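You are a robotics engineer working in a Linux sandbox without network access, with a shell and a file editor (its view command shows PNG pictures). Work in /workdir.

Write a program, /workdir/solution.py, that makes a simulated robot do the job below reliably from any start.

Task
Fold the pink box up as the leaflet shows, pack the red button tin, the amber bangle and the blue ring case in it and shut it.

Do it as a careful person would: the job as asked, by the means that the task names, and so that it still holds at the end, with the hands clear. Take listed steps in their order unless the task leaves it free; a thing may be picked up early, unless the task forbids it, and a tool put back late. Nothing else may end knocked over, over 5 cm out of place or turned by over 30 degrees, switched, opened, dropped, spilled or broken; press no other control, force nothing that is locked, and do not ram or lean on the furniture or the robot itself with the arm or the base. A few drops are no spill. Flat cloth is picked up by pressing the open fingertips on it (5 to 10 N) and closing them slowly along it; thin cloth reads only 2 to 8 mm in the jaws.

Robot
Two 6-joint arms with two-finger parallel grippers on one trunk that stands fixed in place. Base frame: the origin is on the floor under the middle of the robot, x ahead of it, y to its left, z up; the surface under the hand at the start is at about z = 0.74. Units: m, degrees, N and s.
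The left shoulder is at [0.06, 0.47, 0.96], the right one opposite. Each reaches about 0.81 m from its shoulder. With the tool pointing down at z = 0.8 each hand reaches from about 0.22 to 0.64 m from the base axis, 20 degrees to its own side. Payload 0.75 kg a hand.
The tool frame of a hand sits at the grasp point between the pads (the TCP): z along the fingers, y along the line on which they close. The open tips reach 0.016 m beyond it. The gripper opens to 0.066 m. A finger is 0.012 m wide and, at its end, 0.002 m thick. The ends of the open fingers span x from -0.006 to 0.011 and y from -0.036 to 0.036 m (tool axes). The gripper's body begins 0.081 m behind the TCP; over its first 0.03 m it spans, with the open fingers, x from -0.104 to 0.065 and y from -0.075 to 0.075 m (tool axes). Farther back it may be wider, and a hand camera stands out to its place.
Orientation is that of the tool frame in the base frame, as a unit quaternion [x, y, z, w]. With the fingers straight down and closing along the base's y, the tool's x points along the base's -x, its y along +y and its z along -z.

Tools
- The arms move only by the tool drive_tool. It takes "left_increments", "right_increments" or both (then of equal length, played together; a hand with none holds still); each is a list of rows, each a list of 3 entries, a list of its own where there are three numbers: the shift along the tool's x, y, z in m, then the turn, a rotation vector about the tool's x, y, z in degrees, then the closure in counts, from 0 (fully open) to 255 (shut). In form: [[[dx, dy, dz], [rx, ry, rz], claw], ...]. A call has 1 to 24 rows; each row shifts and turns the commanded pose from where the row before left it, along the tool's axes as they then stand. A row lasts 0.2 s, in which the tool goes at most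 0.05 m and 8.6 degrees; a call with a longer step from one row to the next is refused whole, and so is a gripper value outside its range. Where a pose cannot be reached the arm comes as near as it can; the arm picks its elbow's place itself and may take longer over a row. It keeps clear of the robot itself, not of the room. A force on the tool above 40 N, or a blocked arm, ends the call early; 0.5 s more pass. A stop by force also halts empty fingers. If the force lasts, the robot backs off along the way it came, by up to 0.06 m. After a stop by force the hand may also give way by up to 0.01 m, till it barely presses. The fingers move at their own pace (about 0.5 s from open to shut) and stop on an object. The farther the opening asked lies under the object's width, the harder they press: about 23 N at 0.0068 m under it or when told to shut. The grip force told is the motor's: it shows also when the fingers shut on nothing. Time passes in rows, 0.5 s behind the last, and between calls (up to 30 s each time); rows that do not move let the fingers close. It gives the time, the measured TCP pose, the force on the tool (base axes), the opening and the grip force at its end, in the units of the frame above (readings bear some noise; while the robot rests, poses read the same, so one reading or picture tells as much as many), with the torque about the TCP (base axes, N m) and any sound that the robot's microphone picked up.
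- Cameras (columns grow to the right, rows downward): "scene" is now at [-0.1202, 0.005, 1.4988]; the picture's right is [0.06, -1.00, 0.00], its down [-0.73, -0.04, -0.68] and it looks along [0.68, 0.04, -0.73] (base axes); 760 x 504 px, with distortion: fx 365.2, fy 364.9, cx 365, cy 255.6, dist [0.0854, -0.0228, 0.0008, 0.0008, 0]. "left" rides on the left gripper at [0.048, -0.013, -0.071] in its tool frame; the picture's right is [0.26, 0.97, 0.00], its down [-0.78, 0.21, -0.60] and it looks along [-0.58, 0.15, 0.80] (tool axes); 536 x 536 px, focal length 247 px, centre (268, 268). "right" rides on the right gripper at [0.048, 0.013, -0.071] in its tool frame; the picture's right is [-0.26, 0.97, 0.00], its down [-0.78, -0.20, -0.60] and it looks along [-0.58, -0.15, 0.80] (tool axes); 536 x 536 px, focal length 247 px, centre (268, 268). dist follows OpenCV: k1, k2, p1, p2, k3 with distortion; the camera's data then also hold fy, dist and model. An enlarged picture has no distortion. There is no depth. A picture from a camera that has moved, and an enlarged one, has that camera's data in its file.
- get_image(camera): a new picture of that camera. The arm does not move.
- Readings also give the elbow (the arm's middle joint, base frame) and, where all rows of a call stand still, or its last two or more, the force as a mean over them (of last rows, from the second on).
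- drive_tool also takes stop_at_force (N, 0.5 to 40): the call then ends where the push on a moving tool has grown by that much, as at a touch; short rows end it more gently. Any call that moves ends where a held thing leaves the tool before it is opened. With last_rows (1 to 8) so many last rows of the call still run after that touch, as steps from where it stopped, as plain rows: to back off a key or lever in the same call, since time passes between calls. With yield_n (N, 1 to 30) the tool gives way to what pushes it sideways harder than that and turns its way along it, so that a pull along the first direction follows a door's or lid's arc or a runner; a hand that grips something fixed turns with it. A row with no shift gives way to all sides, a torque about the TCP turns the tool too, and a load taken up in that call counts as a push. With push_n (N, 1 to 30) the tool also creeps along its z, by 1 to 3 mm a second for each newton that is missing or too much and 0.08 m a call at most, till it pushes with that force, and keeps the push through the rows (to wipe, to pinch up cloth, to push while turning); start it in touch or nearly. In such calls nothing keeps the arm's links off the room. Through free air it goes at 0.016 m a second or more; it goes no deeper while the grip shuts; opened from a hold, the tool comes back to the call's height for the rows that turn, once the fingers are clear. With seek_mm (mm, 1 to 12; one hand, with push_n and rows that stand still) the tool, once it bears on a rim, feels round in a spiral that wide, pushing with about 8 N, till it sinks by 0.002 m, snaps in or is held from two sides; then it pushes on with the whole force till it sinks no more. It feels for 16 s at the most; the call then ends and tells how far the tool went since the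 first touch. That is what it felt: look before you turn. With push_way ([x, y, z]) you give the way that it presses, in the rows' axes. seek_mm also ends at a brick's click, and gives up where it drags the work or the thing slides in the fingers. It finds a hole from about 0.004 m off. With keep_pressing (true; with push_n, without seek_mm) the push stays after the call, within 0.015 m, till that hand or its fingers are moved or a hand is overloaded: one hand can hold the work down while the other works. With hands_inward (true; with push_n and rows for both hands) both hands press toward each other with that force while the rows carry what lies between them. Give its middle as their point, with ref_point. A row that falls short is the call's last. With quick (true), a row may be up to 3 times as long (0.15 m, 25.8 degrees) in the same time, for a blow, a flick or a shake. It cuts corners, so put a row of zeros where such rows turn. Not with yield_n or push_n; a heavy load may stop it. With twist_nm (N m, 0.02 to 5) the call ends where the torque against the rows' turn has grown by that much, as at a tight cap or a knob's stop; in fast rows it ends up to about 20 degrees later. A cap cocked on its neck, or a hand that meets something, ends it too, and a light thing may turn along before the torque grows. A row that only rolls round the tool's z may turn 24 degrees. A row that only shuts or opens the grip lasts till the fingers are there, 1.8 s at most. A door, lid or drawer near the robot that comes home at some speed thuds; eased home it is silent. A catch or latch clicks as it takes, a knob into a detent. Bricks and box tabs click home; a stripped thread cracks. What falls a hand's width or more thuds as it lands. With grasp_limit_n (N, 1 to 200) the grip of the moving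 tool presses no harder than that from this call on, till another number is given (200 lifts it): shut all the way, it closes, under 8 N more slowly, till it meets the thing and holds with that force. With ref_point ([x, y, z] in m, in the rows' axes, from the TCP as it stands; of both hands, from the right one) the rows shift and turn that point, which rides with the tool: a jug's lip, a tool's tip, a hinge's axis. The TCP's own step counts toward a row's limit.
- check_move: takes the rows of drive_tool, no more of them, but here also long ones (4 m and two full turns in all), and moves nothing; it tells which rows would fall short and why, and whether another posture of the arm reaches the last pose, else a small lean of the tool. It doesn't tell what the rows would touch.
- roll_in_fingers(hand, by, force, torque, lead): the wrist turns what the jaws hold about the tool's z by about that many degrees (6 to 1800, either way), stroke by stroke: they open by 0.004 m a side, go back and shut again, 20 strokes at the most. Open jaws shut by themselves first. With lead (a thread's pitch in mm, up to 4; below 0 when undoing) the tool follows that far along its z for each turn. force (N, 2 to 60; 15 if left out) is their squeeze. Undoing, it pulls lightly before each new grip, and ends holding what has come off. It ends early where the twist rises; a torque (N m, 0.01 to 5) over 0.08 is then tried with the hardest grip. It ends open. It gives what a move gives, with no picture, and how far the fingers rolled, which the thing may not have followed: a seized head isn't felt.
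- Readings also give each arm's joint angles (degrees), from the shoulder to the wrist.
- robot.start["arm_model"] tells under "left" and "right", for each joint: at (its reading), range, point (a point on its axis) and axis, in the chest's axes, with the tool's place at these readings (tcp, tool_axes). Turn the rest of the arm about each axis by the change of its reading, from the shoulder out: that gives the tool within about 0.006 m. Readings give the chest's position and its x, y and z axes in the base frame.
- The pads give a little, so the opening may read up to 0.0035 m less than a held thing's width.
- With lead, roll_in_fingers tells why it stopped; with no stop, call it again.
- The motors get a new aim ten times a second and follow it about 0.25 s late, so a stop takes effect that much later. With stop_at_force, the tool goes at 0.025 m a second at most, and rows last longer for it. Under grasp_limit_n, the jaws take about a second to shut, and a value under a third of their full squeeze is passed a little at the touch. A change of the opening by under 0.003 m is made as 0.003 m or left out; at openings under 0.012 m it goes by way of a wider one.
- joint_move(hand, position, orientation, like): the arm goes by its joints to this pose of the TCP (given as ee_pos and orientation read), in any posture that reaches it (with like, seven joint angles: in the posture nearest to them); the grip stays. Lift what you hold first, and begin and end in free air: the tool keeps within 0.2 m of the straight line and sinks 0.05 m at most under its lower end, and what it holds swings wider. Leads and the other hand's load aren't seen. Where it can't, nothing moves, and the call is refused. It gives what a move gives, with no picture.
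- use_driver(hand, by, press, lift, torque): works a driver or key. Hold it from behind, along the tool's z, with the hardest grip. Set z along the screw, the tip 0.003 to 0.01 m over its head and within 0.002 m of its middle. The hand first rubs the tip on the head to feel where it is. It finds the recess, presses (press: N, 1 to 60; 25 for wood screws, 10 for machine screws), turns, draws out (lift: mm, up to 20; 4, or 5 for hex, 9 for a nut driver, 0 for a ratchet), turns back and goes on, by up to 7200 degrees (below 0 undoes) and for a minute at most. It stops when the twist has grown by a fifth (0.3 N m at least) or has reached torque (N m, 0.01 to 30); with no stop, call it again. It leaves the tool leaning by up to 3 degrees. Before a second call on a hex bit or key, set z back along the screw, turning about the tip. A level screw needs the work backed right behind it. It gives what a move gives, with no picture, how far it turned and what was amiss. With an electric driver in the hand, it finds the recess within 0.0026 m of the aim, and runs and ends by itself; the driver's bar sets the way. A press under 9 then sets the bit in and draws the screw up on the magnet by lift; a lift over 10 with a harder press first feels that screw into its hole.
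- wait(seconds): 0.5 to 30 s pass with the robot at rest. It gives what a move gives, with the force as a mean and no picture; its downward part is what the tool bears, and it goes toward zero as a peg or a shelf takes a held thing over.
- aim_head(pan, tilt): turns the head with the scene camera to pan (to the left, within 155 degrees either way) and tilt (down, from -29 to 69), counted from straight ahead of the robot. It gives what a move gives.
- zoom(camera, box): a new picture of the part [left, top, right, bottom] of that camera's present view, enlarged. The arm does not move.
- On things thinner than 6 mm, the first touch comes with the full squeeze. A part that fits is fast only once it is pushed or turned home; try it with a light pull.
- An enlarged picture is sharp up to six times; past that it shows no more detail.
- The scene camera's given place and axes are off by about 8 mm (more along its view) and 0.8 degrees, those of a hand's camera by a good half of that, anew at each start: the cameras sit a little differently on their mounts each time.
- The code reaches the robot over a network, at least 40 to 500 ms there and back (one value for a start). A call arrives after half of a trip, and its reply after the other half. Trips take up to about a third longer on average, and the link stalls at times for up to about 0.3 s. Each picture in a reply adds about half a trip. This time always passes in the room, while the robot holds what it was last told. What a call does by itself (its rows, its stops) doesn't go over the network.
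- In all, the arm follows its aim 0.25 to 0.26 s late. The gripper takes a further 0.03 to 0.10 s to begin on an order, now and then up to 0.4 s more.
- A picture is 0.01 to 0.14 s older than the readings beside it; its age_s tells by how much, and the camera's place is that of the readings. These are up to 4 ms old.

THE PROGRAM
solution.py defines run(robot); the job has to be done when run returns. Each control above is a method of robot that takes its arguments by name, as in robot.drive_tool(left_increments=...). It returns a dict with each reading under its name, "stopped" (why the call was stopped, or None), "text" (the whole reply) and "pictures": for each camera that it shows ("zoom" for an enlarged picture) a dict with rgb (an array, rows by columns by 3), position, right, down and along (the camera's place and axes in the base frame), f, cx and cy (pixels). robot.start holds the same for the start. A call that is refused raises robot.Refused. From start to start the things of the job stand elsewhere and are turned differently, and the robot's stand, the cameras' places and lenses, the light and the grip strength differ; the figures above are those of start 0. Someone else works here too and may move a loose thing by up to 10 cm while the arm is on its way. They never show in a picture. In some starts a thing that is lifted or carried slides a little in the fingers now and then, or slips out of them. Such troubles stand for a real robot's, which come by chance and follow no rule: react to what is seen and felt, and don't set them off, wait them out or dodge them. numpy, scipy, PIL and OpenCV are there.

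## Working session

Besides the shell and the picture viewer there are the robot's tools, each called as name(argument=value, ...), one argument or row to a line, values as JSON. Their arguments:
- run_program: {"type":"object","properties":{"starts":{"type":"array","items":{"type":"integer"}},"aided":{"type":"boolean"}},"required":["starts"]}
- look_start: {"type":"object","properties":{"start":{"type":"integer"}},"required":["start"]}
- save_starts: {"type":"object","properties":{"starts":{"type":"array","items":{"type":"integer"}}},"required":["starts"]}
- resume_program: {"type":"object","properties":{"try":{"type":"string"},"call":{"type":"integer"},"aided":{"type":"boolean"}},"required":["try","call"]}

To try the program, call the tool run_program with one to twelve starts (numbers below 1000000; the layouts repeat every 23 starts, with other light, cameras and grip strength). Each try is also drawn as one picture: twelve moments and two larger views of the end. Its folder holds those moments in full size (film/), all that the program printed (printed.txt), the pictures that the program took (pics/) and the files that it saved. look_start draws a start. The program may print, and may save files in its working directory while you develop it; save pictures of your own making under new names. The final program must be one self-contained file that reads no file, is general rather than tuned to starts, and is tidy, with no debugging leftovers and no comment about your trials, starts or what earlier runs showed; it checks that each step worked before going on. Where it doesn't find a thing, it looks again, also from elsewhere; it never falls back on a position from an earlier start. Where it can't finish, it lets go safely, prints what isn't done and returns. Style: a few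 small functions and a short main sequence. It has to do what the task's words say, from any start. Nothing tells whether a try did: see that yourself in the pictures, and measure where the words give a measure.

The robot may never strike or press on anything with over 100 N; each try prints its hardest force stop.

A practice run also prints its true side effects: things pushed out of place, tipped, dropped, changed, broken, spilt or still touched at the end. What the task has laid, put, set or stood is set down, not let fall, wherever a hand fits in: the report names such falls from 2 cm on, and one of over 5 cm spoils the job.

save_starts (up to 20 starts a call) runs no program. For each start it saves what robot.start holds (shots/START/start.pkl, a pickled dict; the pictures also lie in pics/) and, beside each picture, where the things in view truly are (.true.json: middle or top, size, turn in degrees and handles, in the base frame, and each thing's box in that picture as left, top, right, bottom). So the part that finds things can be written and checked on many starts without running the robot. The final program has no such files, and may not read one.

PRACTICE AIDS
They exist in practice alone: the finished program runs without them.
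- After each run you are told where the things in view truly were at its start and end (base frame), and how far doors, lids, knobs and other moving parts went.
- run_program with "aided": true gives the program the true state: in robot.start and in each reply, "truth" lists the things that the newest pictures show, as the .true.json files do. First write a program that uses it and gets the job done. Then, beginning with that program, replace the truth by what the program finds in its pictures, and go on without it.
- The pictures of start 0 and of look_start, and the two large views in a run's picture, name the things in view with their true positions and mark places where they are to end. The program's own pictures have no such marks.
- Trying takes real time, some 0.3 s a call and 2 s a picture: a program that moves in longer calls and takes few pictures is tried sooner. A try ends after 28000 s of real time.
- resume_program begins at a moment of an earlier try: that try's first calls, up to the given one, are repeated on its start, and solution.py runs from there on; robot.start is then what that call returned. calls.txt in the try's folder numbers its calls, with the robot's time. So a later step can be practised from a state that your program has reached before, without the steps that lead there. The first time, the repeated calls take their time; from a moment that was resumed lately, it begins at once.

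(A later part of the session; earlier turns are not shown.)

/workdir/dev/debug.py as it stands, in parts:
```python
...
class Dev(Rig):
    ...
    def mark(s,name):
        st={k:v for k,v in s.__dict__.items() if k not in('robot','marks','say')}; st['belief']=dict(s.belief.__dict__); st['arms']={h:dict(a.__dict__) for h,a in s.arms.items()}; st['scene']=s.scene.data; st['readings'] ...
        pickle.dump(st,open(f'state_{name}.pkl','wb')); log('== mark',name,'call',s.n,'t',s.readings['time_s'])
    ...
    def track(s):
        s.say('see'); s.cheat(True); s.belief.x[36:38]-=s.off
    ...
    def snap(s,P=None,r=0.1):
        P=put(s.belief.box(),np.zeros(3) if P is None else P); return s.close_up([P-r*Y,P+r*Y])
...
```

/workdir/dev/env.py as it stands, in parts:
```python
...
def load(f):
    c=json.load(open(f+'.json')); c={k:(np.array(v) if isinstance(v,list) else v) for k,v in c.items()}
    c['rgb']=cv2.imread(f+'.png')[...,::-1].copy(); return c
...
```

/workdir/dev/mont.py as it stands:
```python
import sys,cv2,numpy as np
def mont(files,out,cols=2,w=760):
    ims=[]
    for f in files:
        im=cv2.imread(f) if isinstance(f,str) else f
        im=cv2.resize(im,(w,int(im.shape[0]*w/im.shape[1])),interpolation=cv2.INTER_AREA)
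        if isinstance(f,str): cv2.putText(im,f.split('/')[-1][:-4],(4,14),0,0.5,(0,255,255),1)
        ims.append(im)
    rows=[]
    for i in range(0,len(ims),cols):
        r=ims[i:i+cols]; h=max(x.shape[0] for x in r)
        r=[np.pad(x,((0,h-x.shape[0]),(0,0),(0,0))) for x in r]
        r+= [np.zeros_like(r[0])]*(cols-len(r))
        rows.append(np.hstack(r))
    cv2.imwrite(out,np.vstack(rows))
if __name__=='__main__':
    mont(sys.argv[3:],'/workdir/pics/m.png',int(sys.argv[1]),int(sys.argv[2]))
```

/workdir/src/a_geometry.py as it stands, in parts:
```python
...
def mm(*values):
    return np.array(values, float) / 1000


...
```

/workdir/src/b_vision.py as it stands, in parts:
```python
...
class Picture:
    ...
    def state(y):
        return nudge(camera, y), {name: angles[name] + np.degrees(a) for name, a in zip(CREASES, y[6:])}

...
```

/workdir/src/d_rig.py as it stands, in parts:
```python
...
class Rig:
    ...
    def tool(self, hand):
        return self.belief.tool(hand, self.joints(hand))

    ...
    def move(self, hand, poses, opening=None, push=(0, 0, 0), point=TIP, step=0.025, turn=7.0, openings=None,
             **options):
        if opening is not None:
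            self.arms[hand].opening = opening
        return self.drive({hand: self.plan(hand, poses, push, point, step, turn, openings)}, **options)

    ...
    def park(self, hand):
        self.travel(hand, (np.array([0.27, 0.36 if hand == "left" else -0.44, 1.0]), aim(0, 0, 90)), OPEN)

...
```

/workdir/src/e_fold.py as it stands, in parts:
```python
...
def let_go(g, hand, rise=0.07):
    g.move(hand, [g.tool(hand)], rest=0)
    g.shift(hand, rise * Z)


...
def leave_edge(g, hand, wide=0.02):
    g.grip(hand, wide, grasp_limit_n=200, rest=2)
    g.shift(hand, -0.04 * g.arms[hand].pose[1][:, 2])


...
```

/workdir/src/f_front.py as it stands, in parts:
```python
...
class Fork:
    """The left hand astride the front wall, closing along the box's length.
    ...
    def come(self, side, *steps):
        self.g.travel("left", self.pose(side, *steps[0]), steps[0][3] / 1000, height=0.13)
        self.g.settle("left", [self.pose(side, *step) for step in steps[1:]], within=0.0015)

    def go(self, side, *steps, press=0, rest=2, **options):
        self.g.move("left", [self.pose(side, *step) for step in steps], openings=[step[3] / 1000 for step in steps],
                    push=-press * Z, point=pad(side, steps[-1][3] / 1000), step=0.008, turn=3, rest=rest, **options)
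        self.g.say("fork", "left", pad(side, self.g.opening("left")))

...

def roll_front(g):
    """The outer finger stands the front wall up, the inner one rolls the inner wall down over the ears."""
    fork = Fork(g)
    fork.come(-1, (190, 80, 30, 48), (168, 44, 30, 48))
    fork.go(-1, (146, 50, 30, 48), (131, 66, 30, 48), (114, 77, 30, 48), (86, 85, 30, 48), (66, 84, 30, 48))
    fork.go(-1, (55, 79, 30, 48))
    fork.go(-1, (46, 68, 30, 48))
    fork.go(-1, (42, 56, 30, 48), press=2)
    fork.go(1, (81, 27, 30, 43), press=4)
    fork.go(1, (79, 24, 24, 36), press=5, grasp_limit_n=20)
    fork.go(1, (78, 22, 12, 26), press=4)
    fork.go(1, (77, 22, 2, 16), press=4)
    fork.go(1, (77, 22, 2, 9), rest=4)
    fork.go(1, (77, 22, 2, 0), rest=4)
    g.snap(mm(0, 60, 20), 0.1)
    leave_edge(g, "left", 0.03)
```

```bash
cd /workdir; cat src/b_vision.py dev/debug.py dev/mk.sh dev/last.sh dev/m.sh dev/env.py
```

```text
# ---------------------------------------------------------------- pictures


class Picture:
    """One camera picture, with how pink and how bright each pixel is."""

    def __init__(self, data):
        self.data = data
        self.pose = (np.array(data["position"], float),
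                     frame(data["along"], np.array(data["down"], float)))
        self.rgb = cv2.GaussianBlur(data["rgb"].astype(np.float32), (0, 0), 0.9)
        r, g, b = cv2.split(self.rgb)
        self.light = (r + g + b) / 3
        self.pink = np.where(r > g, (r + b - 2 * g) / (self.light + 12), 0).astype(np.float32)

    def project(self, camera, points):
        c, d = self.data, (points - camera[0]) @ camera[1]
        x, y = (d[..., i] / np.maximum(d[..., 2], 0.01) for i in (0, 1))
        if c.get("dist") is not None:
            k1, k2, p1, p2, k3 = c["dist"]
            r2 = np.minimum(x * x + y * y, 2.5)
            g = 1 + k1 * r2 + k2 * r2**2 + k3 * r2**3
            x, y = x * g + 2 * p1 * x * y + p2 * (r2 + 2 * x * x), y * g + p1 * (r2 + 2 * y * y) + 2 * p2 * x * y
        return np.stack([c["f"] * x + c["cx"] - 0.5, c.get("fy", c["f"]) * y + c["cy"] - 0.5], -1)

    def silhouette(self, camera, angles):
        mask = np.zeros(self.light.shape, np.uint8)
        for name, pose in panel_poses(angles).items():
            outline = put(pose, PANELS[name][3])
            if ((outline - camera[0]) @ camera[1][:, 2]).max() > 0.01:
                corners = np.clip(self.project(camera, outline), -8000, 8000)
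                cv2.fillPoly(mask, [np.round(corners * 4).astype(np.int32)], 1, shift=2)
        return mask

    def levels(self, mask):
        """How pink the card and its surroundings are, and the light below which a pixel is the robot."""
        card = (mask > 0) & (self.pink > 0.2)
        if card.sum() < 200:
            return 0.35, 0.0, 50.0
        light = np.median(self.light[card])
        rest = (mask == 0) & (self.light > 0.45 * light) & (self.pink < 0.2)
        return np.median(self.pink[card]), np.median(self.pink[rest]) if rest.any() else 0.0, 0.36 * light


def sample(image, pixels):
    p = pixels.astype(np.float32).reshape(len(pixels), -1, 2)
    return cv2.remap(image, p[..., 0], p[..., 1], cv2.INTER_LINEAR).reshape(pixels.shape[:-1])


def card_edges(picture, camera, angles, reach):
    """For each panel: its rim points on the silhouette, the card's edge seen next to them and the normals."""
    mask = picture.silhouette(camera, angles)
    card, rest, dark = picture.levels(mask)
    level, steps, found = (card + rest) / 2, np.arange(-reach - 5.0, reach + 6), {}
    for name, pose in panel_poses(angles).items():
        points, ways = RIMS[name]
        face = np.sign((camera[0] - put(pose, points[0])) @ pose[1][:, 2])
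        points = points + 0.0009 * face * Z
        p = picture.project(camera, put(pose, points))
        d = picture.project(camera, put(pose, points + 1e-4 * ways)) - p
        n = face * np.stack([-d[:, 1], d[:, 0]], 1) / (np.linalg.norm(d, axis=1, keepdims=True) + 1e-12)
        ok = (p > 3).all(1) & (p < np.array(mask.shape[::-1]) - 4).all(1)
        ok &= (put(pose, points) - camera[0]) @ camera[1][:, 2] > 0.02
        ok &= ~sample(mask, p[:, None] + np.array([3, 6, 10])[:, None] * n[:, None]).any(1)
        if not ok.any():
            continue
        points, p, n = points[ok], p[ok], n[ok]
        lines = p[:, None] + steps[:, None] * n[:, None]
        pink, light, i = sample(picture.pink, lines), sample(picture.light, lines), np.arange(5, len(steps) - 6)
        on = pink > level
        edge = on[:, i - 4] & on[:, i - 2] & on[:, i] & ~on[:, i + 1] & ~on[:, i + 3] & ~on[:, i + 5]
        edge &= (light[:, i - 3] > dark) & (light[:, i + 5] > dark) & (pink[:, i - 3] < card + 0.35)
        rows = np.flatnonzero(edge.any(1))
        if len(rows):
            j = i[np.where(edge[rows], abs(steps[i] + 0.5), 1e9).argmin(1)]
            shift = steps[j] + (pink[rows, j] - level) / (pink[rows, j] - pink[rows, j + 1])
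            found[name] = points[rows], p[rows] + shift[:, None] * n[rows], n[rows]
    return found


def fit_card(picture, camera, angles, covariance, reaches):
    """Fit the camera's pose in the box frame and the fold angles: their change, its covariance, the points that agree."""
    prior, y = np.linalg.inv(covariance), np.zeros(len(covariance))

    def state(y):
        return nudge(camera, y), {name: angles[name] + np.degrees(a) for name, a in zip(CREASES, y[6:])}

    def misfit(y):
        at, folds = state(y)
        poses = panel_poses(folds)
        return np.concatenate([[]] + [((picture.project(at, put(poses[name], points)) - seen) * n).sum(1)
                                      for name, (points, seen, n) in found.items()])

    for reach in reaches:
        found, spread = card_edges(picture, *state(y), reach), max(0.5, reach / 4)
        e = misfit(y)
        J = np.stack([(misfit(y + d) - e) / 1e-5 for d in 1e-5 * np.eye(len(y))], 1)
        for _ in range(3):
            weight = 1 / (1 + (e / spread) ** 2) / (3 * spread) ** 2
            information = J.T @ (J * weight[:, None]) + prior
            y = y - np.linalg.solve(information, J.T @ (weight * e) + prior @ y)
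            e = misfit(y)
    return y, np.linalg.inv(information), int((abs(e) < 1.5).sum())


def finger_edges(picture, camera, reach):
    """The open fingers' outline in a hand camera: rows of two corners and a pixel seen between them."""
    rows, steps = [], np.arange(-reach - 3.0, reach + 4)
    for corners in (finger(1), finger(-1)):
        p = picture.project(camera, corners)
        hull = cv2.convexHull(p.astype(np.float32), returnPoints=False)[:, 0]
        for a, b in zip(hull, np.roll(hull, -1)):
            length = np.linalg.norm(p[b] - p[a])
            if min(a, b) > 3 or length < 8:
                continue
            d = (p[b] - p[a]) / length
            n = np.array([d[1], -d[0]]) * np.sign((p[a] - p.mean(0)) @ [d[1], -d[0]])
            starts = p[a] + np.arange(3, length - 2, 3)[:, None] * d
            for start, v in zip(starts, sample(picture.light, starts[:, None] + steps[:, None] * n)):
                j = ((v[2:] - v[:-2]) / (v[2:] + v[:-2] + 20))[2:-2].argmax() + 3
                if v[j + 3] > 1.6 * v[j - 3] + 10:
                    at = np.interp((v[j - 3] + v[j + 3]) / 2, np.maximum.accumulate(v[j - 3:j + 4]), steps[j - 3:j + 4])
                    rows.append((*corners[a], *corners[b], *(start + at * n)))
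    return np.array(rows).reshape(-1, 8)


def find_mount(picture, told):
    """Where a hand camera really sits on its tool, from the open fingers that it sees."""
    def misfit(x):
        a = picture.project(nudge(told, x), edges[:, :3])
        d, seen = picture.project(nudge(told, x), edges[:, 3:6]) - a, edges[:, 6:] - a
        e = (d[:, 0] * seen[:, 1] - d[:, 1] * seen[:, 0]) / np.linalg.norm(d, axis=1) / max(reach / 4, 0.5)
        return np.r_[np.sign(e) * np.sqrt(np.log1p(e**2)) / 2, x / mm(3, 3, 7, 4, 4, 4)]

    x = np.zeros(6)
    for reach in (30, 20, 12, 8, 5, 3):
        edges = finger_edges(picture, nudge(told, x), reach)
        x = least_squares(misfit, x, x_scale=0.001, max_nfev=8).x
    return nudge(told, x)


import pickle, traceback, time
np.set_printoptions(precision=4, suppress=True, linewidth=170)
LOG = open('log.txt', 'w')
def log(*a): print(*a, file=LOG); LOG.flush()
NAMES={'front wall':'front','wall top':'top','inner wall':'inner','back wall':'back','lid':'lid','lid flap':'flap','left side':'far','right side':'near','left front ear':'far front ear','left back ear':'far back ear','right front ear':'near front ear','right back ear':'near back ear','left lid wing':'far wing','right lid wing':'near wing'}
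def short(k): return k if ' ' not in k else k[0]+''.join(w[0] for w in k.split()[1:]).upper()
def overlay(pic,camera,ang):
    im=pic.data['rgb'][...,::-1].copy()
    for k,T in panel_poses(ang).items(): cv2.polylines(im,[np.round(np.clip(pic.project(camera,put(T,PANELS[k][3])),-4000,4000)*8).astype(np.int32)],True,(0,255,0),1,cv2.LINE_AA,3)
    return im
class Dev(Rig):
    def __init__(s,robot):
        s.T={}; s.last={}; s.n=0; s.marks={}; s.k=0
        if robot.start['time_s']>0:
            st=pickle.load(open('/workdir/dev/state.pkl','rb')); s.__dict__.update(st); s.belief=Belief(); s.belief.__dict__.update(st['belief']); s.scene=Picture(st['scene']); s.arms={h:Arm(None) for h in HANDS}; [s.arms[h].__dict__.update(st['arms'][h]) for h in HANDS]; [a.__dict__.update(opening=OPEN*(1-a.__dict__.pop('claw')/255)) for a in s.arms.values() if 'claw' in a.__dict__]; s.robot=robot; s.readings.update(robot.start); s.marks={}
        else: super().__init__(robot)
        s.note(robot.start)
    def note(s,r):
        for t in r.get('truth',[]): s.T[t['name'].replace('pink box ','')]=t
    def call(s,c,**a):
        r=super().call(c,**a); s.n+=1; s.note(r)
        if r.get('stopped'): log('   STOP',s.n,r['stopped'][:110])
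        for l in r['text'].split('\n'):
            if any(w in l for w in('sound','heard','click','thud','short')): log('   TEXT',s.n,l[:150])
        return r
    def mark(s,name):
        st={k:v for k,v in s.__dict__.items() if k not in('robot','marks','say')}; st['belief']=dict(s.belief.__dict__); st['arms']={h:dict(a.__dict__) for h,a in s.arms.items()}; st['scene']=s.scene.data; st['readings']={k:v for k,v in s.readings.items() if k!='pictures'}
        pickle.dump(st,open(f'state_{name}.pkl','wb')); log('== mark',name,'call',s.n,'t',s.readings['time_s'])
    def true_angles(s): return {NAMES[k]:t['now'] for k,t in s.T.items() if k in NAMES}
    def cheat(s,box=False):
        for k,a in s.true_angles().items(): s.belief.expect(k,a,0.3)
        if box: b=s.T['pink box']; s.belief.x[Belief.BOX]=*b['centre'][:2],np.radians((b['yaw']+360)%360-180)
    def track(s):
        s.say('see'); s.cheat(True); s.belief.x[36:38]-=s.off
    def say(s,tag,h=None,F=TIP):
        b=s.T.get('pink box'); B=s.belief.box(); o=f'{s.n} {tag:7s}'
        if h:
            T=comp(inv(B),s.tool(h)); o+=f" {h[0]} {(put(T,F)*1000).round(1)} F{(B[1].T@s.force(h)).round(0)} op{s.opening(h)*1000:.0f}/{s.readings[h+'_gripper_force']:.0f}"
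        o+=' '+' '.join(f'{short(k)}={v:.0f}' if abs(v)>9 else f'{short(k)}={v}' for k,v in s.true_angles().items() if abs(v)>2.5 and abs(v-s.last.get(k,0))>0.7); s.last=s.true_angles()
        if b: o+=f" box{((np.array(b['centre'])-B[0])*1000).round().astype(int)}{(b['yaw']-np.degrees(s.belief.x[38]))%360-180:.0f} {b['tilt'] or ''}"
        log(o)
    def snap(s,P=None,r=0.1):
        P=put(s.belief.box(),np.zeros(3) if P is None else P); return s.close_up([P-r*Y,P+r*Y])
def run(robot):
    g=Dev(robot)
    try: main(g)
    except Exception: log(traceback.format_exc()[-800:])
    g.mark('end')
def calibrate(g):
    g.cheat(True)
    g.move('left',[(np.array([0.28,0.3,1.0]),aim(0,0,90))]); g.move('right',[(np.array([0.28,-0.4,1.0]),aim(0,0,90))],rest=2)
    n=[g.look(reaches=(40,30,20,12,8,5,3,3))]
    for h,s in(('right',-1),('left',1)):
        for p,R in(([-70,60*s,110],aim(15,-90*s,90)),([-50,40*s,90],aim(35,-110*s,90-50*s)),([20,50*s,80],aim(25,-20*s,90-90*s))):
            g.move(h,[g.at(mm(*p),R)],rest=3); n.append(g.look(h,reaches=(50,40,30,20,12,8,5,3,3)))
        g.move(h,[(np.array([0.3,0.3*s,0.95]),aim(0,0,90))])
    g.off=np.array(g.T['pink box']['centre'][:2])-g.belief.x[36:38]
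    g.say(f'cal{n}'); g.mark('cal')
#!/bin/bash
cat /workdir/src/[a-y]_*.py /workdir/dev/debug.py - > /workdir/solution.py
#!/bin/bash
cd /workdir; d=$(ls -d runs/* | tail -1); cat $d/log.txt; ls $d/pics 2>/dev/null | grep png | grep -v 000_ | sed "s/.png//" | tr "\n" " "
#!/bin/bash
# m.sh cols width [ids]: montage of the last run's pictures
cd /workdir; d=$(ls -d runs/* | tail -1); c=$1; w=$2; shift 2
if [ $# = 0 ]; then f=$(ls $d/pics/*.png | grep -v /000_); else f=$(for i in "$@"; do ls $d/pics/${i}_*.png; done); fi
python3 dev/mont.py $c $w $f
import os,json,sys,glob;os.chdir('/tmp')
for f in sorted(glob.glob('/workdir/src/[a-y]_*.py'))+['/workdir/dev/debug.py']: exec(compile(open(f).read(),f,'exec'))
os.chdir('/workdir'); sys.path.insert(0,'/workdir/dev')
from mont import mont
def load(f):
    c=json.load(open(f+'.json')); c={k:(np.array(v) if isinstance(v,list) else v) for k,v in c.items()}
    c['rgb']=cv2.imread(f+'.png')[...,::-1].copy(); return c
def body(op=OPEN):
    def box(x0,x1,y0,y1,b0,b1):
        g=np.stack(np.meshgrid(np.linspace(x0,x1,int((x1-x0)/6)+2),np.linspace(y0,y1,int((y1-y0)/6)+2),np.linspace(b0,b1,int((b1-b0)/6)+2)),-1).reshape(-1,3); g[:,2]=16-g[:,2]; return g/1000
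    P={'rail':box(-35,35,-77,77,90,140),'cube':box(30,66,-20,20,68,100),'d405':box(-118,-35,-25,25,120,180),'wrist':box(-35,35,-35,35,140,250)}
    P['fing']=np.vstack([finger(s,op,l)[4:] for s in(1,-1) for l in np.arange(0.001,0.075,0.004)])
    return P
def gap(A,B,oa=0,ob=0):
    from scipy.spatial import cKDTree
    a,b=body(oa),body(ob); r=min((cKDTree(put(A,p)).query(put(B,q))[0].min(),k,l) for k,p in a.items() for l,q in b.items()); return round(r[0]*1000),r[1],r[2]
def cardgap(A,ang,op=0,skip=()):
    from scipy.spatial import cKDTree
    out={}
    for k,T in panel_poses(ang).items():
        if k in skip: continue
        o=PANELS[k][3]; c=o.mean(0); t=cKDTree(put(T,np.vstack([c+(RIMS[k][0]-c)*f for f in np.linspace(0.05,1,12)])))
        for l,q in body(op).items():
            d=t.query(put(A,q))[0].min()*1000
            if d<8: out[short(k)+':'+l]=round(d)
    return out
```

View /workdir/pics/leaf.png

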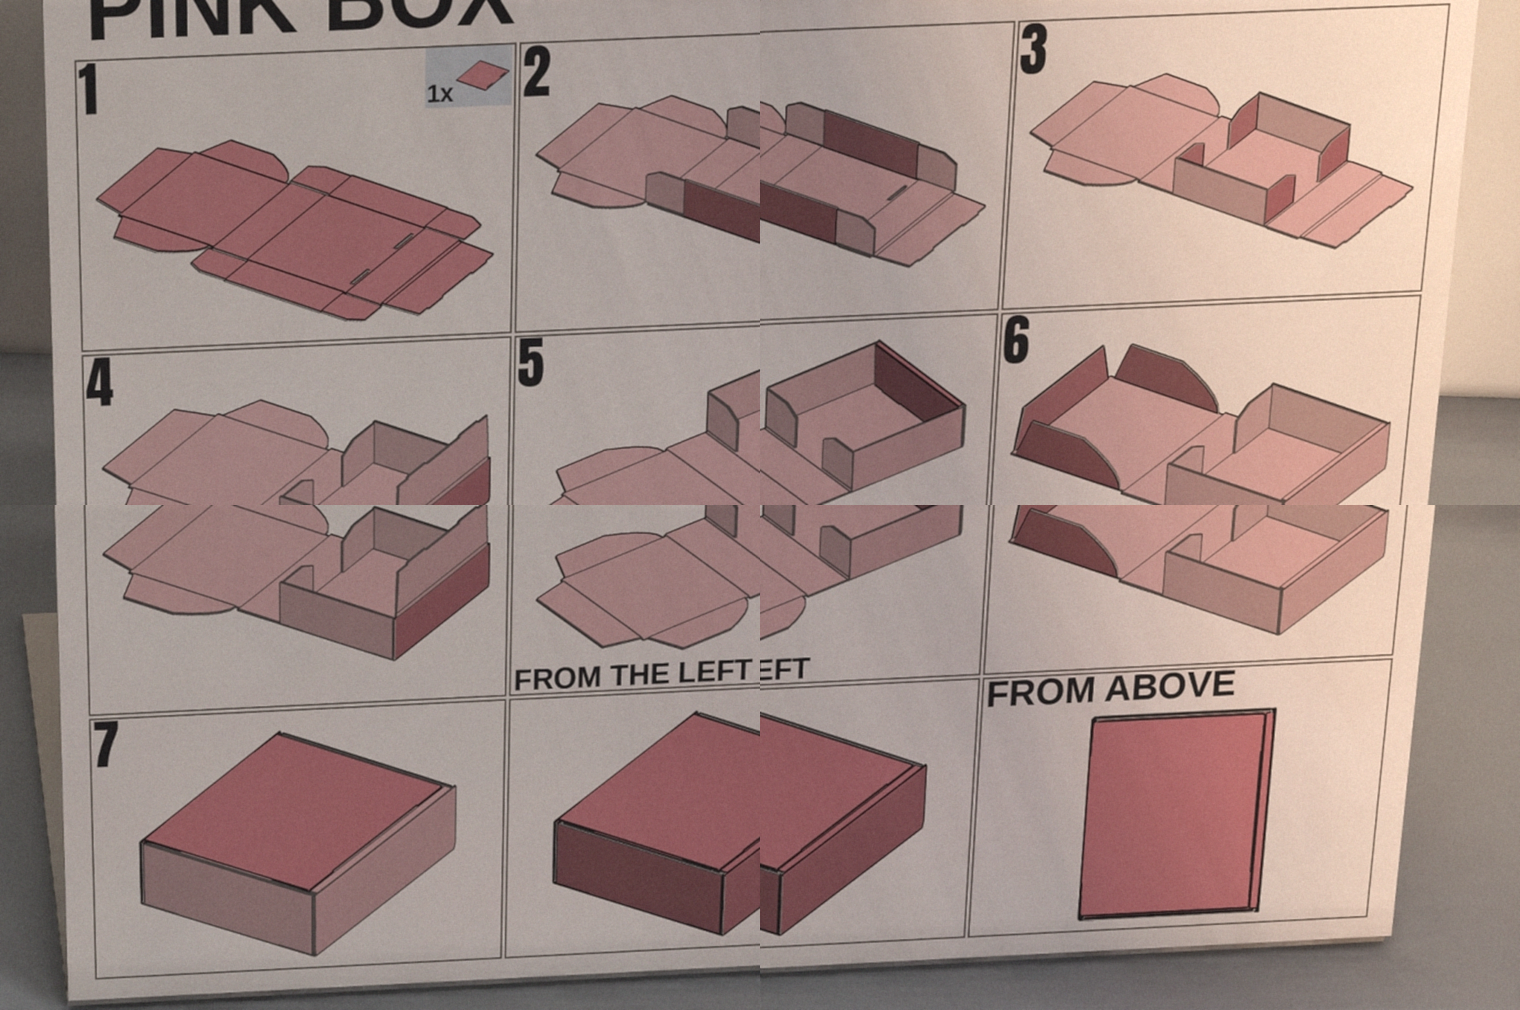

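```bash
cd /workdir; for r in 046 047 048; do echo "== $r"; cut -c1-170 runs/${r}_start5/log.txt; done; cat dev/old/f_front_v1.py | tail -30; sed -n '/^def main/,$p' solution.py
```

```text
== 046
362 roll    l [ 4.5 83.1 42.2] F[-0.  2.  2.] op66/0 near=79 inner=76 nFE=88 front=82 fFE=88 far=81 box[-4  1  1]0 
363 roll    l [ 4.4 82.2 43.1] F[ 2. -1. -3.] op48/0 front=83 box[-4  1  1]0 
364 roll    l [ 6.1 79.9 38.7] F[-2.  4.  2.] op45/1 inner=85 nFE=89 front=86 box[-4  1  1]0 
365 roll    l [ 6.3 77.3 36.4] F[-1.  3.  7.] op43/3 near=79 inner=90 nFE=93 front=89 fFE=90 box[-4  1  1]0 
366 roll    l [ 6.4 75.8 37. ] F[-2.  7. 15.] op38/9 near=82 inner=99 nFE=95 front=91 fFE=93 box[-4  1  1]0 
367 roll    l [ 6.7 76.3 32.9] F[-3.  7. 10.] op28/13 near=84 inner=116 top=13 nFE=90 front=90 fFE=90 far=84 box[-4  1  1]0 
368 roll    l [ 6.6 76.5 32.8] F[ 0.  3. 15.] op22/17 near=86 inner=119 top=25 far=86 box[-4  1  1]0 
369 roll    l [ 6.3 75.7 32.3] F[ 3. -3.  4.] op12/16 near=87 inner=126 top=36 front=90 far=87 box[-4  1  1]0 
370 roll    l [-30.9  77.9  31. ] F[ 3. -3. -0.] op17/3 inner=127 top=28 box[-7  3  1]2 
371 roll    l [-32.5  77.5  30.8] F[ 4. -4.  0.] op10/9 inner=126 top=44 box[-7  3  1]2 
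== mark squeezed call 371 t 926.8
376 top     r [54.1 78.1 53.8] F[-4. -3. 11.] op0/26 inner=124 top=48 box[-18   0   2]2 
   STOP 377 stopped in row 4 (left hand): the held thing left the tool; the commanded pose is now the measured one
377 top     r [53.5 79.4 53.2] F[ 1. -0.  3.] op0/26 inner=122 top=50 box[-19   1   1]1 
378 top     r [54.3 78.3 50.7] F[-1.  2. 29.] op0/26 inner=114 top=64 box[-20   0   1]0 
379 shut    l [-42.9  75.8  31.7] F[ 1. -3.  2.] op7/20 inner=110 top=70 box[-20   0   1]0 
384 see     near=86 inner=82 top=32 nFE=86 front=53 fFE=85 far=86 box[-20   3   1]0 
389 see      box[-4  1  1]0 
== mark end call 389 t 971.0
== 047
256 see      box[-4  1  2]0 
264 tipped  r [91.3 -0.3 56.7] F[ 0.  0. -3.] op1/17  box[ 2  0 12]0 8
270 fork    l [ 57.8 172.1   5.8] F[-2.  2.  0.] op40/0 far=81 box[ 4  2 15]0 9
272 fork    l [ 58.8 144.9  60.4] F[-0.  0. -3.] op40/0 inner=7.7 top=8.6 front=34 fFE=85 far=90 box[ 0 -1  1]0 
274 fork    l [ 58.1 166.1  17. ] F[ 0. -1.  1.] op40/0 front=17 fFE=85 box[ 0 -1  1]0 
275 fork    l [ 58.  212.8  64.1] F[ 2. -3. -2.] op40/0  box[ 0 -1  1]0 
278 see     far=82 box[2 2 1]0 
280 hold    r [  0.1 -47.1   1.4] F[-2. -3. 16.] op0/26  box[-4  1  1]0 
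== mark started call 280 t 699.5
286 fork    l [ 5.3 81.1 94.7] F[-4.  7. -1.] op40/0 inner=4.6 top=5.4 nFE=88 front=83 fFE=88 far=81 box[-4  1  1]0 
288 fork    l [ 4.  95.2 59.3] F[ 2. -2. -2.] op43/0 nFE=85 front=51 fFE=85 box[-4  1  1]0 
289 fork    l [  5.1 106.8  28.3] F[ 2. -3.  0.] op40/0 inner=4.7 top=5.1 front=41 box[-4  1  1]0 
290 fork    l [  5.6 119.2   1.4] F[ 1.  1. 11.] op35/2 inner=14 top=46 box[-4  1  1]0 
291 fork    l [  5.9 120.8   1.3] F[-4.  9. 15.] op20/0 inner=14 top=62 box[-4  1  1]0 
292 fork    l [  5.8 120.6   1.3] F[-6. 12. 16.] op12/0 inner=10 top=88 box[-4  1  1]0 
294 fork    l [  5.3 118.2   1.4] F[ 3. -4. -0.] op50/0 top=50 box[-4  1  1]0 
295 fork    l [  3.9  99.4 104.2] F[ 2. -1. -2.] op63/0 front=11 box[-4  1  1]0 
296 see      box[-4  1  1]0 
== mark creased call 296 t 755.4
302 fork    l [ 4.4 81.7 43.2] F[0. 3. 1.] op64/1 nFE=88 front=83 fFE=88 box[-3  1  1]0 
303 fork    l [ 4.6 81.8 43.2] F[-3.  6. 10.] op62/32 top=52 nFE=88 front=82 box[-3  1  1]0 
304 fork    l [ 4.7 85.8 42.3] F[-5. 10.  8.] op60/27 inner=3.5 top=62 nFE=86 front=77 fFE=87 box[-3  1  1]0 
305 fork    l [ 4.8 81.6 43.2] F[-6. 11. 13.] op61/28 top=60 nFE=91 front=82 fFE=89 box[-3  1  1]0 
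306 fork    l [ 4.8 80.8 43. ] F[-7. 12. 21.] op60/27 inner=5.4 nFE=94 front=83 fFE=92 box[-3  1  1]0 
307 fork    l [ 4.6 86.7 25.4] F[-4.  6. 10.] op54/20 near=90 inner=30 top=81 nFE=95 front=66 fFE=91 far=90 box[-3  1  1]0 
308 fork    l [ 4.2 84.4 26.2] F[-1.  2.  5.] op48/18 near=91 inner=92 top=27 front=73 box[-3  1  1]0 
309 fork    l [ 4.3 86.1 26. ] F[-1.  1.  5.] op46/18 inner=103 top=16 nFE=93 front=75 fFE=89 box[-3  1  1]0 
310 fork    l [ 1.2 88.2 25.8] F[  4. -12.   0.] op46/17 nFE=90 box[-5  3  1]1 
311 fork    l [-1.1 90.4 25.7] F[  5. -12.   0.] op46/18  box[-7  5  1]1 
314 see     near=90 inner=112 top=5.6 nFE=88 back=11 front=66 box[-9 11 16]2 11
318 see     near=80 inner=66 top=21 nFE=85 front=46 fFE=85 far=82 box[ 2 -9  1]-2 
== mark end call 318 t 797.2
== 048
301 fork    l [ 4.6 64.5 88.8] F[-2.  3.  0.] op48/1 inner=3.2 top=68 front=40 box[-3  1  1]0 
302 fork    l [ 5.7 54.  85.8] F[-4.  3.  2.] op48/0 inner=4.7 top=78 front=46 box[-3  1  1]0 
303 fork    l [ 5.8 42.5 79.5] F[-3.  4.  6.] op48/0 inner=7.1 top=97 nFE=93 front=51 fFE=89 box[-3  1  1]0 
304 fork    l [ 6.  36.2 77.7] F[-4. 10. 18.] op47/0 near=86 inner=6.1 top=104 nFE=115 front=56 fFE=113 far=87 box[-3  1  1]0 
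305 fork    l [ 6.4 73.3 53.2] F[-6. 12. 25.] op42/0 near=87 nFE=133 front=60 fFE=134 far=88 box[-3  1  1]0 
306 fork    l [ 6.5 70.1 53. ] F[-8. 15. 26.] op36/0 near=89 nFE=151 front=63 fFE=154 far=90 box[-3  1  1]0 
307 fork    l [ 6.4 67.4 52.7] F[-6.  9. 27.] op26/1 near=90 inner=4.1 nFE=165 front=66 fFE=166 box[-3  1  1]0 
308 fork    l [ 6.5 66.3 52.5] F[-5.  8. 23.] op17/4 inner=4.8 top=103 nFE=167 front=67 fFE=167 box[-3  1  1]0 
309 fork    l [ 6.1 63.5 53.4] F[ 2. -5. 12.] op9/2 near=87 inner=6.3 top=102 nFE=155 front=65 fFE=155 far=87 box[-3  1  1]0 
310 fork    l [ 5.9 61.9 54.9] F[ 2. -4. 13.] op0/1 near=81 inner=7.6 top=104 nFE=130 front=57 fFE=130 far=82 box[-3  1  1]0 
313 see     near=80 inner=6.0 top=93 nFE=98 front=55 fFE=98 box[-3  1  1]0 
317 see     top=61 nFE=97 front=29 box[ -4 -16   1]1 
== mark end call 317 t 796.6
    def go(*steps, **options):
        g.move("left", [pose(*step) for step in steps], openings=[step[3] / 1000 for step in steps], step=0.008,
               turn=3, **options)
        g.say("roll", "left", pad(-1, g.opening("left")))

    g.travel("left", pose(160, 50, 26, 66), OPEN, height=0.13)
    g.settle("left", [pose(138, 10, 26, 66)], within=0.002)
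    go((126, 13, 26, 66), (115, 27, 28, 66), (103, 35, 31, 66), (92, 40, 36, 66), (81, 41, 40, 66), rest=2)
    go((81, 41, 40, 48), rest=2)
    go((80, 34, 36, 45), rest=2)
    go((80, 28, 32, 42), push=-3 * Z, rest=2)
    go((79, 24, 24, 36), push=-5 * Z, rest=2, grasp_limit_n=20)
    go((78, 22, 12, 26), push=-4 * Z, rest=2)
    go((77, 22, 2, 16), push=-4 * Z, rest=2)
    go((77, 22, 2, 9), rest=4)
    go((77, 22, 2, 17), (77, 22, 2, 17, -50), rest=2)
    go((77, 22, 2, 9, -50), rest=4)
    g.mark("squeezed")
    let_go(g, "right")
    axes = aim(46, 130, 310)
    tip = lowest(axes, 0)
    g.travel("right", g.at(mm(52, 80, 66), axes, tip), 0, height=0.09)
    for force in (6, 14, 22):
        g.move("right", [g.at(mm(52, 80, 51), axes, tip)], push=-force * Z, point=tip, step=0.003, rest=3)
        g.say("top", "right", tip)
    g.grip("left", 0, rest=5)
    g.say("shut", "left", pad(-1, g.opening("left")))
    g.snap(mm(0, 60, 20), 0.1)
    let_go(g, "right", 0.03)
    leave_edge(g, "left", 0.03)
def main(g):
    roll_front(g); g.track(); let_go(g,'right'); g.park('left'); g.snap(mm(0,40,20),0.1); g.track()
```

```bash
cd /workdir; python3 - <<'E'
import re
s=open('src/f_front.py').read()
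i=s.index('def roll_front')
s=s[:i]+'''def roll_front(g):
    """The inner finger brings the front up by its bent top, then rolls the inner wall down while the outer one backs it."""
    fork = Fork(g)
    fork.come(-1, (180, 75, 46, 42), (152, 40, 46, 42))
    fork.go(-1, (140, 38, 46, 42), (126, 48, 46, 42), (112, 57, 46, 42), (95, 64, 46, 42))
    fork.go(-1, (76, 67, 46, 42))
    fork.go(-1, (60, 66, 46, 42))
    fork.go(1, (78, 34, 46, 42))
    fork.go(1, (77, 30, 40, 42), press=2)
    fork.go(1, (77, 28, 34, 42), press=4)
    fork.go(1, (77, 26, 28, 40), press=5, grasp_limit_n=20)
    fork.go(1, (77, 24, 22, 36), press=5)
    fork.go(1, (77, 22, 12, 26), press=4)
    fork.go(1, (77, 22, 2, 16), press=4)
    fork.go(1, (77, 22, 2, 9), rest=4)
    fork.go(1, (77, 22, 2, 0), rest=4)
    g.snap(mm(0, 60, 20), 0.1)
    leave_edge(g, "left", 0.03)
'''
open('src/f_front.py','w').write(s)
E
dev/mk.sh <<'E'
def main(g):
    roll_front(g); g.track(); let_go(g,'right'); g.park('left'); g.snap(mm(0,40,20),0.1); g.track()
E
python3 -c "
import json;d=json.load(open('/workdir/shots/5/pics/000_scene.true.json'))
for t in (d if isinstance(d,list) else d['things']):
    if 'wall top' in t['name'] or 'inner' in t['name'] or t['name']=='pink box' or 'left side' in t['name']: print(t)
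"
```

```text
{'name': 'pink box', 'centre': [0.416, -0.016, 0.741], 'size': [0.172, 0.151, 0.002], 'yaw': 178.0, 'tilt': 0, 'foot_top_z': [0.74, 0.742], 'box': [361, 306, 428, 372]}
{'name': 'pink box inner wall', 'centre': [0.421, 0.144, 0.741], 'handles': [[0.421, 0.162, 0.741]], 'moves': 'turns', 'axis': [1.0, -0.03, 0.0], 'pivot': [0.42, 0.118, 0.741], 'now': -0.0, 'shut_open': [90.0, 0.0], 'box': [315, 303, 349, 361]}
{'name': 'pink box wall top', 'centre': [0.42, 0.115, 0.741], 'moves': 'turns', 'axis': [1.0, -0.03, 0.0], 'pivot': [0.42, 0.112, 0.741], 'now': -0.0, 'shut_open': [90.0, 0.0], 'box': [337, 304, 350, 361]}
```

resume_program(
  try="047_start5",
  call=296,
  aided=true,
)

```text
start 5: the program ran to its end; ended at 811 s after 24 calls; force stops 0; side effects: none; picture: runs/049_start5/film.png
truly, at the start (base frame, m): pink box middle [0.416, -0.016, 0.741], turned 178.0 degrees; red button tin middle [0.443, 0.259, 0.749], turned -97.0 degrees; pink box inside top [0.416, -0.017, 0.742], turned 178.0 degrees; amber bangle middle [0.56, 0.279, 0.749], turned -93.0 degrees; blue ring case middle [0.59, 0.191, 0.752], turned 130.0 degrees; pink box right side middle [0.303, -0.012, 0.741], turned to -0.0 degrees (shut 90.0, open 0.0); pink box right back ear middle [0.3, -0.114, 0.741], turned to 0.0 degrees (shut 90.0, open 0.0); pink box inner wall middle [0.421, 0.144, 0.741], turned to -0.0 degrees (shut 90.0, open 0.0); small folded orange t-shirt middle [0.44, 0.485, 0.771], turned -89.0 degrees; pink box wall top middle [0.42, 0.115, 0.741], turned to -0.0 degrees (shut 90.0, open 0.0); pink box right front ear middle [0.307, 0.09, 0.741], turned to -0.0 degrees (shut 90.0, open 0.0); pink box back wall middle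 [0.412, -0.118, 0.741], turned to -0.0 degrees (shut 90.0, open 0.0); pink box right lid wing middle [0.307, -0.215, 0.741], turned to 0.0 degrees (shut 90.0, open 0.0); small folded blue t-shirt middle [0.443, 0.489, 0.75], turned -91.0 degrees; pink box front wall middle [0.419, 0.086, 0.741], turned to -0.0 degrees (shut 90.0, open 0.0); pink box lid middle [0.409, -0.215, 0.741], turned to 0.0 degrees (shut 90.0, open 0.0)
truly, at the end (base frame, m): pink box middle [0.323, -0.112, 0.741], turned -179.0 degrees; red button tin middle [0.443, 0.259, 0.749], turned -97.0 degrees; pink box inside top [0.323, -0.114, 0.743], turned -179.0 degrees; amber bangle middle [0.56, 0.279, 0.749], turned -93.0 degrees; blue ring case middle [0.59, 0.191, 0.752], turned 130.0 degrees; pink box left back ear middle [0.386, -0.186, 0.771], turned to 84.2 degrees (shut 90.0, open 0.0); pink box right back ear middle [0.263, -0.189, 0.771], turned to 85.2 degrees (shut 90.0, open 0.0); pink box back wall middle [0.325, -0.214, 0.741], turned to -0.0 degrees (shut 90.0, open 0.0); pink box left side middle [0.412, -0.11, 0.767], turned to 82.4 degrees (shut 90.0, open 0.0); pink box right side middle [0.233, -0.114, 0.767], turned to 82.1 degrees (shut 90.0, open 0.0); pink box inner wall middle [0.321, -0.03, 0.797], turned to 60.5 degrees (shut 90.0, open 0.0); pink box left front ear middle [0.382, -0.036, 0.771], turned to 84.8 degrees (shut 90.0, open 0.0); pink box right front ear middle [0.26, -0.039, 0.771], turned to 85.6 degrees (shut 90.0, open 0.0); pink box front wall middle [0.321, -0.02, 0.762], turned to 52.3 degrees (shut 90.0, open 0.0); pink box wall top middle [0.32, -0.005, 0.786], turned to 48.9 degrees (shut 90.0, open 0.0); pink box lid middle [0.327, -0.312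, 0.741], turned to 0.0 degrees (shut 90.0, open 0.0)
truly, parts that move: pink box right side turns from 90 (shut) to 0 (open) degrees: -0 at the start, -0 to 88.8 on the way, 82.1 at the end; pink box right back ear turns from 90 (shut) to 0 (open) degrees: 0 at the start, 0 to 85.3 on the way, 85.2 at the end; pink box inner wall turns from 90 (shut) to 0 (open) degrees: -0 at the start, -0 to 107.9 on the way, 60.5 at the end; pink box wall top turns from 90 (shut) to 0 (open) degrees: -0 at the start, -0 to 83.4 on the way, 48.9 at the end; pink box right front ear turns from 90 (shut) to 0 (open) degrees: -0 at the start, -0 to 110.8 on the way, 85.6 at the end; pink box back wall turns from 90 (shut) to 0 (open) degrees: -0 at the start, -0 to -0 on the way, -0 at the end; pink box right lid wing turns from 90 (shut) to 0 (open) degrees: 0 at the start, 0 to 0 on the way, 0 at the end; pink box front wall turns from 90 (shut) to 0 (open) degrees: -0 at the start, -0 to 92.4 on the way, 52.3 at the end
```

```bash
cd /workdir; dev/last.sh
```

```text
302 fork    l [ 4.9 94.1 66.2] F[-2.  3.  2.] op41/0 top=63 front=55 box[-3  1  1]0 
303 fork    l [ 5.3 75.3 69.8] F[-2.  4.  1.] op41/0 top=65 front=68 box[-3  1  1]0 
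304 fork    l [ 5.9 58.2 70.2] F[-2.  3.  3.] op41/0 inner=3.2 top=68 nFE=89 front=78 fFE=87 box[-3  1  1]0 
305 fork    l [ 7.  77.4 38. ] F[-3.  5.  3.] op42/1 top=61 nFE=103 front=89 fFE=101 box[-3  1  1]0 
306 fork    l [ 7.5 75.4 36.6] F[-2.  5.  6.] op42/1 near=81 inner=9.0 nFE=109 front=92 fFE=106 far=82 box[-3  1  1]0 
307 fork    l [ 8.3 76.4 36.3] F[-5. 12. 13.] op41/0 near=83 inner=22 top=58 nFE=110 far=83 box[-3  1  1]0 
308 fork    l [ 8.8 78.  36.9] F[-6. 16. 18.] op41/0 near=84 inner=30 top=57 far=84 box[-3  0  1]0 
309 fork    l [ 9.  75.7 41. ] F[-8. 17. 21.] op37/0 near=85 top=59 far=85 box[-3  0  1]0 
310 fork    l [ 8.7 73.8 44.8] F[-6. 14. 22.] op32/16 near=86 inner=53 top=47 nFE=108 front=91 fFE=105 far=86 box[-3  0  1]0 
311 fork    l [ 5.4 76.1 24.3] F[-2.  2.  2.] op17/0 near=89 inner=81 top=83 nFE=90 front=89 fFE=90 far=89 box[-2  0  1]0 
312 fork    l [ 4.7 75.3 23.5] F[ 4. -6. -1.] op12/19 inner=94 top=77 box[-3  0  1]0 
313 fork    l [ 2.6 76.2 23.9] F[ 4. -8.  0.] op7/20 inner=108 top=72 front=90 box[-4  1  1]1 
316 see     inner=107 top=71 box[-4  1  1]1 
320 see     near=82 inner=60 top=49 nFE=86 front=52 fFE=85 far=82 box[-3  2  1]0 
== mark end call 320 t 810.1
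351_zoom 370_zoom 376_zoom 
```

```bash
cd /workdir; python3 - <<'E'
s=open('src/f_front.py').read()
i=s.index('    fork.go(1, (77, 22, 2, 9), rest=4)')
s=s[:i]+'''    g.mark("rolled")
    fork.go(1, (77, 19, 4, 10), rest=2)
    fork.go(1, (77, 19, 3, 0), press=6, rest=3, grasp_limit_n=200)
    fork.go(1, (77, 19, 0, 0), press=12, rest=3)
    fork.go(1, (77, 19, -2, 0), press=18, rest=3)
    fork.go(1, (77, 19, -4, 0), press=24, rest=3)
    fork.go(1, (77, 19, -4, 0), press=30, rest=3)
    g.snap(mm(0, 60, 20), 0.1)
    g.move("left", [g.tool("left")])
    leave_edge(g, "left", 0.03)
'''
open('src/f_front.py','w').write(s)
E
dev/mk.sh <<'E'
def main(g):
    roll_front(g); g.track(); let_go(g,'right'); g.park('left'); g.snap(mm(0,40,20),0.1); g.track()
E
```

```text
(no output)
```

resume_program(
  try="047_start5",
  call=296,
  aided=true,
)

```text
start 5: the program ran to its end; ended at 816 s after 28 calls; force stops 0; side effects: none; picture: runs/050_start5/film.png
truly, at the start (base frame, m): pink box middle [0.416, -0.016, 0.741], turned 178.0 degrees; red button tin middle [0.443, 0.259, 0.749], turned -97.0 degrees; pink box inside top [0.416, -0.017, 0.742], turned 178.0 degrees; amber bangle middle [0.56, 0.279, 0.749], turned -93.0 degrees; blue ring case middle [0.59, 0.191, 0.752], turned 130.0 degrees; pink box right side middle [0.303, -0.012, 0.741], turned to -0.0 degrees (shut 90.0, open 0.0); pink box right back ear middle [0.3, -0.114, 0.741], turned to 0.0 degrees (shut 90.0, open 0.0); pink box inner wall middle [0.421, 0.144, 0.741], turned to -0.0 degrees (shut 90.0, open 0.0); small folded orange t-shirt middle [0.44, 0.485, 0.771], turned -89.0 degrees; pink box wall top middle [0.42, 0.115, 0.741], turned to -0.0 degrees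 (shut 90.0, open 0.0); pink box right front ear middle [0.307, 0.09, 0.741], turned to -0.0 degrees (shut 90.0, open 0.0); pink box back wall middle [0.412, -0.118, 0.741], turned to -0.0 degrees (shut 90.0, open 0.0); pink box right lid wing middle [0.307, -0.215, 0.741], turned to 0.0 degrees (shut 90.0, open 0.0); small folded blue t-shirt middle [0.443, 0.489, 0.75], turned -91.0 degrees; pink box front wall middle [0.419, 0.086, 0.741], turned to -0.0 degrees (shut 90.0, open 0.0); pink box lid middle [0.409, -0.215, 0.741], turned to 0.0 degrees (shut 90.0, open 0.0)
truly, at the end (base frame, m): pink box middle [0.324, -0.113, 0.741], turned -179.0 degrees; red button tin middle [0.443, 0.259, 0.749], turned -97.0 degrees; pink box inside top [0.324, -0.114, 0.742], turned -179.0 degrees; amber bangle middle [0.56, 0.279, 0.749], turned -93.0 degrees; blue ring case middle [0.59, 0.191, 0.752], turned 130.0 degrees; pink box left back ear middle [0.382, -0.188, 0.768], turned to 84.2 degrees (shut 90.0, open 0.0); pink box right back ear middle [0.266, -0.189, 0.768], turned to 85.2 degrees (shut 90.0, open 0.0); pink box back wall middle [0.324, -0.215, 0.741], turned to 0.1 degrees (shut 90.0, open 0.0); pink box left side middle [0.41, -0.112, 0.768], turned to 89.0 degrees (shut 90.0, open 0.0); pink box right side middle [0.237, -0.114, 0.768], turned to 89.0 degrees (shut 90.0, open 0.0); pink box wall top middle [0.323, -0.04, 0.794], turned to 81.5 degrees (shut 90.0, open 0.0); pink box inner wall middle [0.323, -0.043, 0.769], turned to 97.6 degrees (shut 90.0, open 0.0); pink box front wall middle [0.323, -0.037, 0.768], turned to 89.5 degrees (shut 90.0, open 0.0); pink box left front ear middle [0.38, -0.04, 0.768], turned to 89.6 degrees (shut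 90.0, open 0.0); pink box right front ear middle [0.265, -0.041, 0.768], turned to 89.6 degrees (shut 90.0, open 0.0); pink box lid middle [0.325, -0.312, 0.741], turned to -0.2 degrees (shut 90.0, open 0.0)
truly, parts that move: pink box right side turns from 90 (shut) to 0 (open) degrees: -0 at the start, -0 to 89 on the way, 89 at the end; pink box right back ear turns from 90 (shut) to 0 (open) degrees: 0 at the start, 0 to 85.3 on the way, 85.2 at the end; pink box inner wall turns from 90 (shut) to 0 (open) degrees: -0 at the start, -0 to 107.4 on the way, 97.6 at the end; pink box wall top turns from 90 (shut) to 0 (open) degrees: -0 at the start, -0 to 87.8 on the way, 81.5 at the end; pink box right front ear turns from 90 (shut) to 0 (open) degrees: -0 at the start, -0 to 110.7 on the way, 89.6 at the end; pink box back wall turns from 90 (shut) to 0 (open) degrees: -0 at the start, -0 to 1.5 on the way, 0.1 at the end; pink box right lid wing turns from 90 (shut) to 0 (open) degrees: 0 at the start, 0 to 0 on the way, 0 at the end; pink box front wall turns from 90 (shut) to 0 (open) degrees: -0 at the start, -0 to 92.3 on the way, 89.5 at the end
```

```bash
cd /workdir; dev/last.sh
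```

```text
301 fork    l [ 6.  94.8 66.2] F[-1.  2.  1.] op41/0 top=63 front=55 box[-3  1  1]0 
302 fork    l [ 5.8 75.5 70.6] F[-2.  4.  2.] op41/0 top=65 front=68 box[-3  1  1]0 
303 fork    l [ 6.2 58.9 70.3] F[-3.  3.  2.] op41/0 inner=3.4 top=69 nFE=88 front=77 fFE=87 box[-3  1  1]0 
304 fork    l [ 7.6 77.9 38.6] F[-2.  6.  3.] op42/0 top=62 nFE=102 front=88 fFE=99 box[-3  1  1]0 
305 fork    l [ 7.7 75.4 36.4] F[-1.  5.  6.] op42/1 near=81 inner=7.8 top=63 nFE=109 front=92 fFE=106 far=82 box[-3  1  1]0 
306 fork    l [ 8.4 76.7 36.8] F[-4. 11. 12.] op41/0 near=83 inner=18 top=61 nFE=110 fFE=107 far=83 box[-3  1  1]0 
307 fork    l [ 8.6 77.5 36.8] F[-6. 15. 18.] op41/0 near=84 inner=30 top=58 far=84 box[-3  1  1]0 
308 fork    l [ 9.3 75.2 40.2] F[-6. 13. 20.] op38/0 near=85 inner=33 far=85 box[-3  0  1]0 
309 fork    l [ 9.1 74.4 42.8] F[-3.  8. 20.] op30/13 near=87 inner=69 top=38 nFE=105 front=91 fFE=103 far=86 box[-3  0  1]0 
310 fork    l [ 4.5 76.1 23.3] F[-2.  4.  2.] op16/2 near=89 inner=77 top=88 nFE=90 front=89 fFE=90 far=89 box[-3  0  1]0 
== mark rolled call 310 t 789.9
311 fork    l [ 3.6 75.8 21.9] F[ 4. -7.  0.] op13/17 inner=89 top=80 box[-3  0  1]0 
312 fork    l [ 3.6 76.1 22.5] F[ 1. -4.  7.] op8/28 inner=107 top=71 front=90 box[-3  1  1]1 
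313 fork    l [ 3.7 76.1 22.3] F[-1.  1. 13.] op7/24 inner=106 top=74 box[-3  1  1]1 
314 fork    l [ 3.7 75.9 22.4] F[-1.  2. 20.] op7/25 inner=104 top=77 box[-3  1  1]1 
315 fork    l [ 3.9 76.2 22.2] F[-2.  4. 24.] op7/26 inner=100 top=80 box[-3  1  1]1 
   TEXT 316 heard: click, click
316 fork    l [ 4.1 76.6 18.8] F[-0. -0. 27.] op7/25 inner=98 top=83 box[-3  1  1]1 
320 see     top=82 front=90 box[-3  1  1]1 
324 see      box[-3  1  1]0 
== mark end call 324 t 815.3
351_zoom 373_zoom 380_zoom 
```

```bash
cd /workdir; cp runs/050_start5/state_end.pkl dev/state.pkl; dev/m.sh 2 600 373 380; python3 -c "
import pickle
st=pickle.load(open('dev/state.pkl','rb')); print(list(st['readings'].keys())); print(st['readings']['text'][:1200])"; tail -5 runs/050_start5/calls.txt | cut -c1-200
```

```text
['stopped', 'text', 'time_s', 'left_ee_pos', 'left_orientation', 'left_force', 'left_moment', 'left_opening', 'left_gripper_force', 'left_joint angles', 'left_elbow', 'right_ee_pos', 'right_orientation', 'right_force', 'right_moment', 'right_opening', 'right_gripper_force', 'right_joint angles', 'right_elbow', 'chest position', 'chest axes', 'head pan, tilt', 'truth', 'arm_model', "left joints allow a turn about the tool's z of", 'left_mean force', 'right_mean force', "right joints allow a turn about the tool's z of", '3.09 times; it has an f, cx and cy of its own', 'taken', 'stops so far', 'stopped in row 14 (right hand)', '3.83 times; it has an f, cx and cy of its own', '3.71 times; it has an f, cx and cy of its own', '6.06 times; it has an f, cx and cy of its own', 'heard', '6.08 times; it has an f, cx and cy of its own']
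6.08 times; it has an f, cx and cy of its own
320 807.3 s drive_tool
321 808.9 s drive_tool
322 810.6 s drive_tool
323 815.3 s drive_tool
324 815.7 s zoom
```

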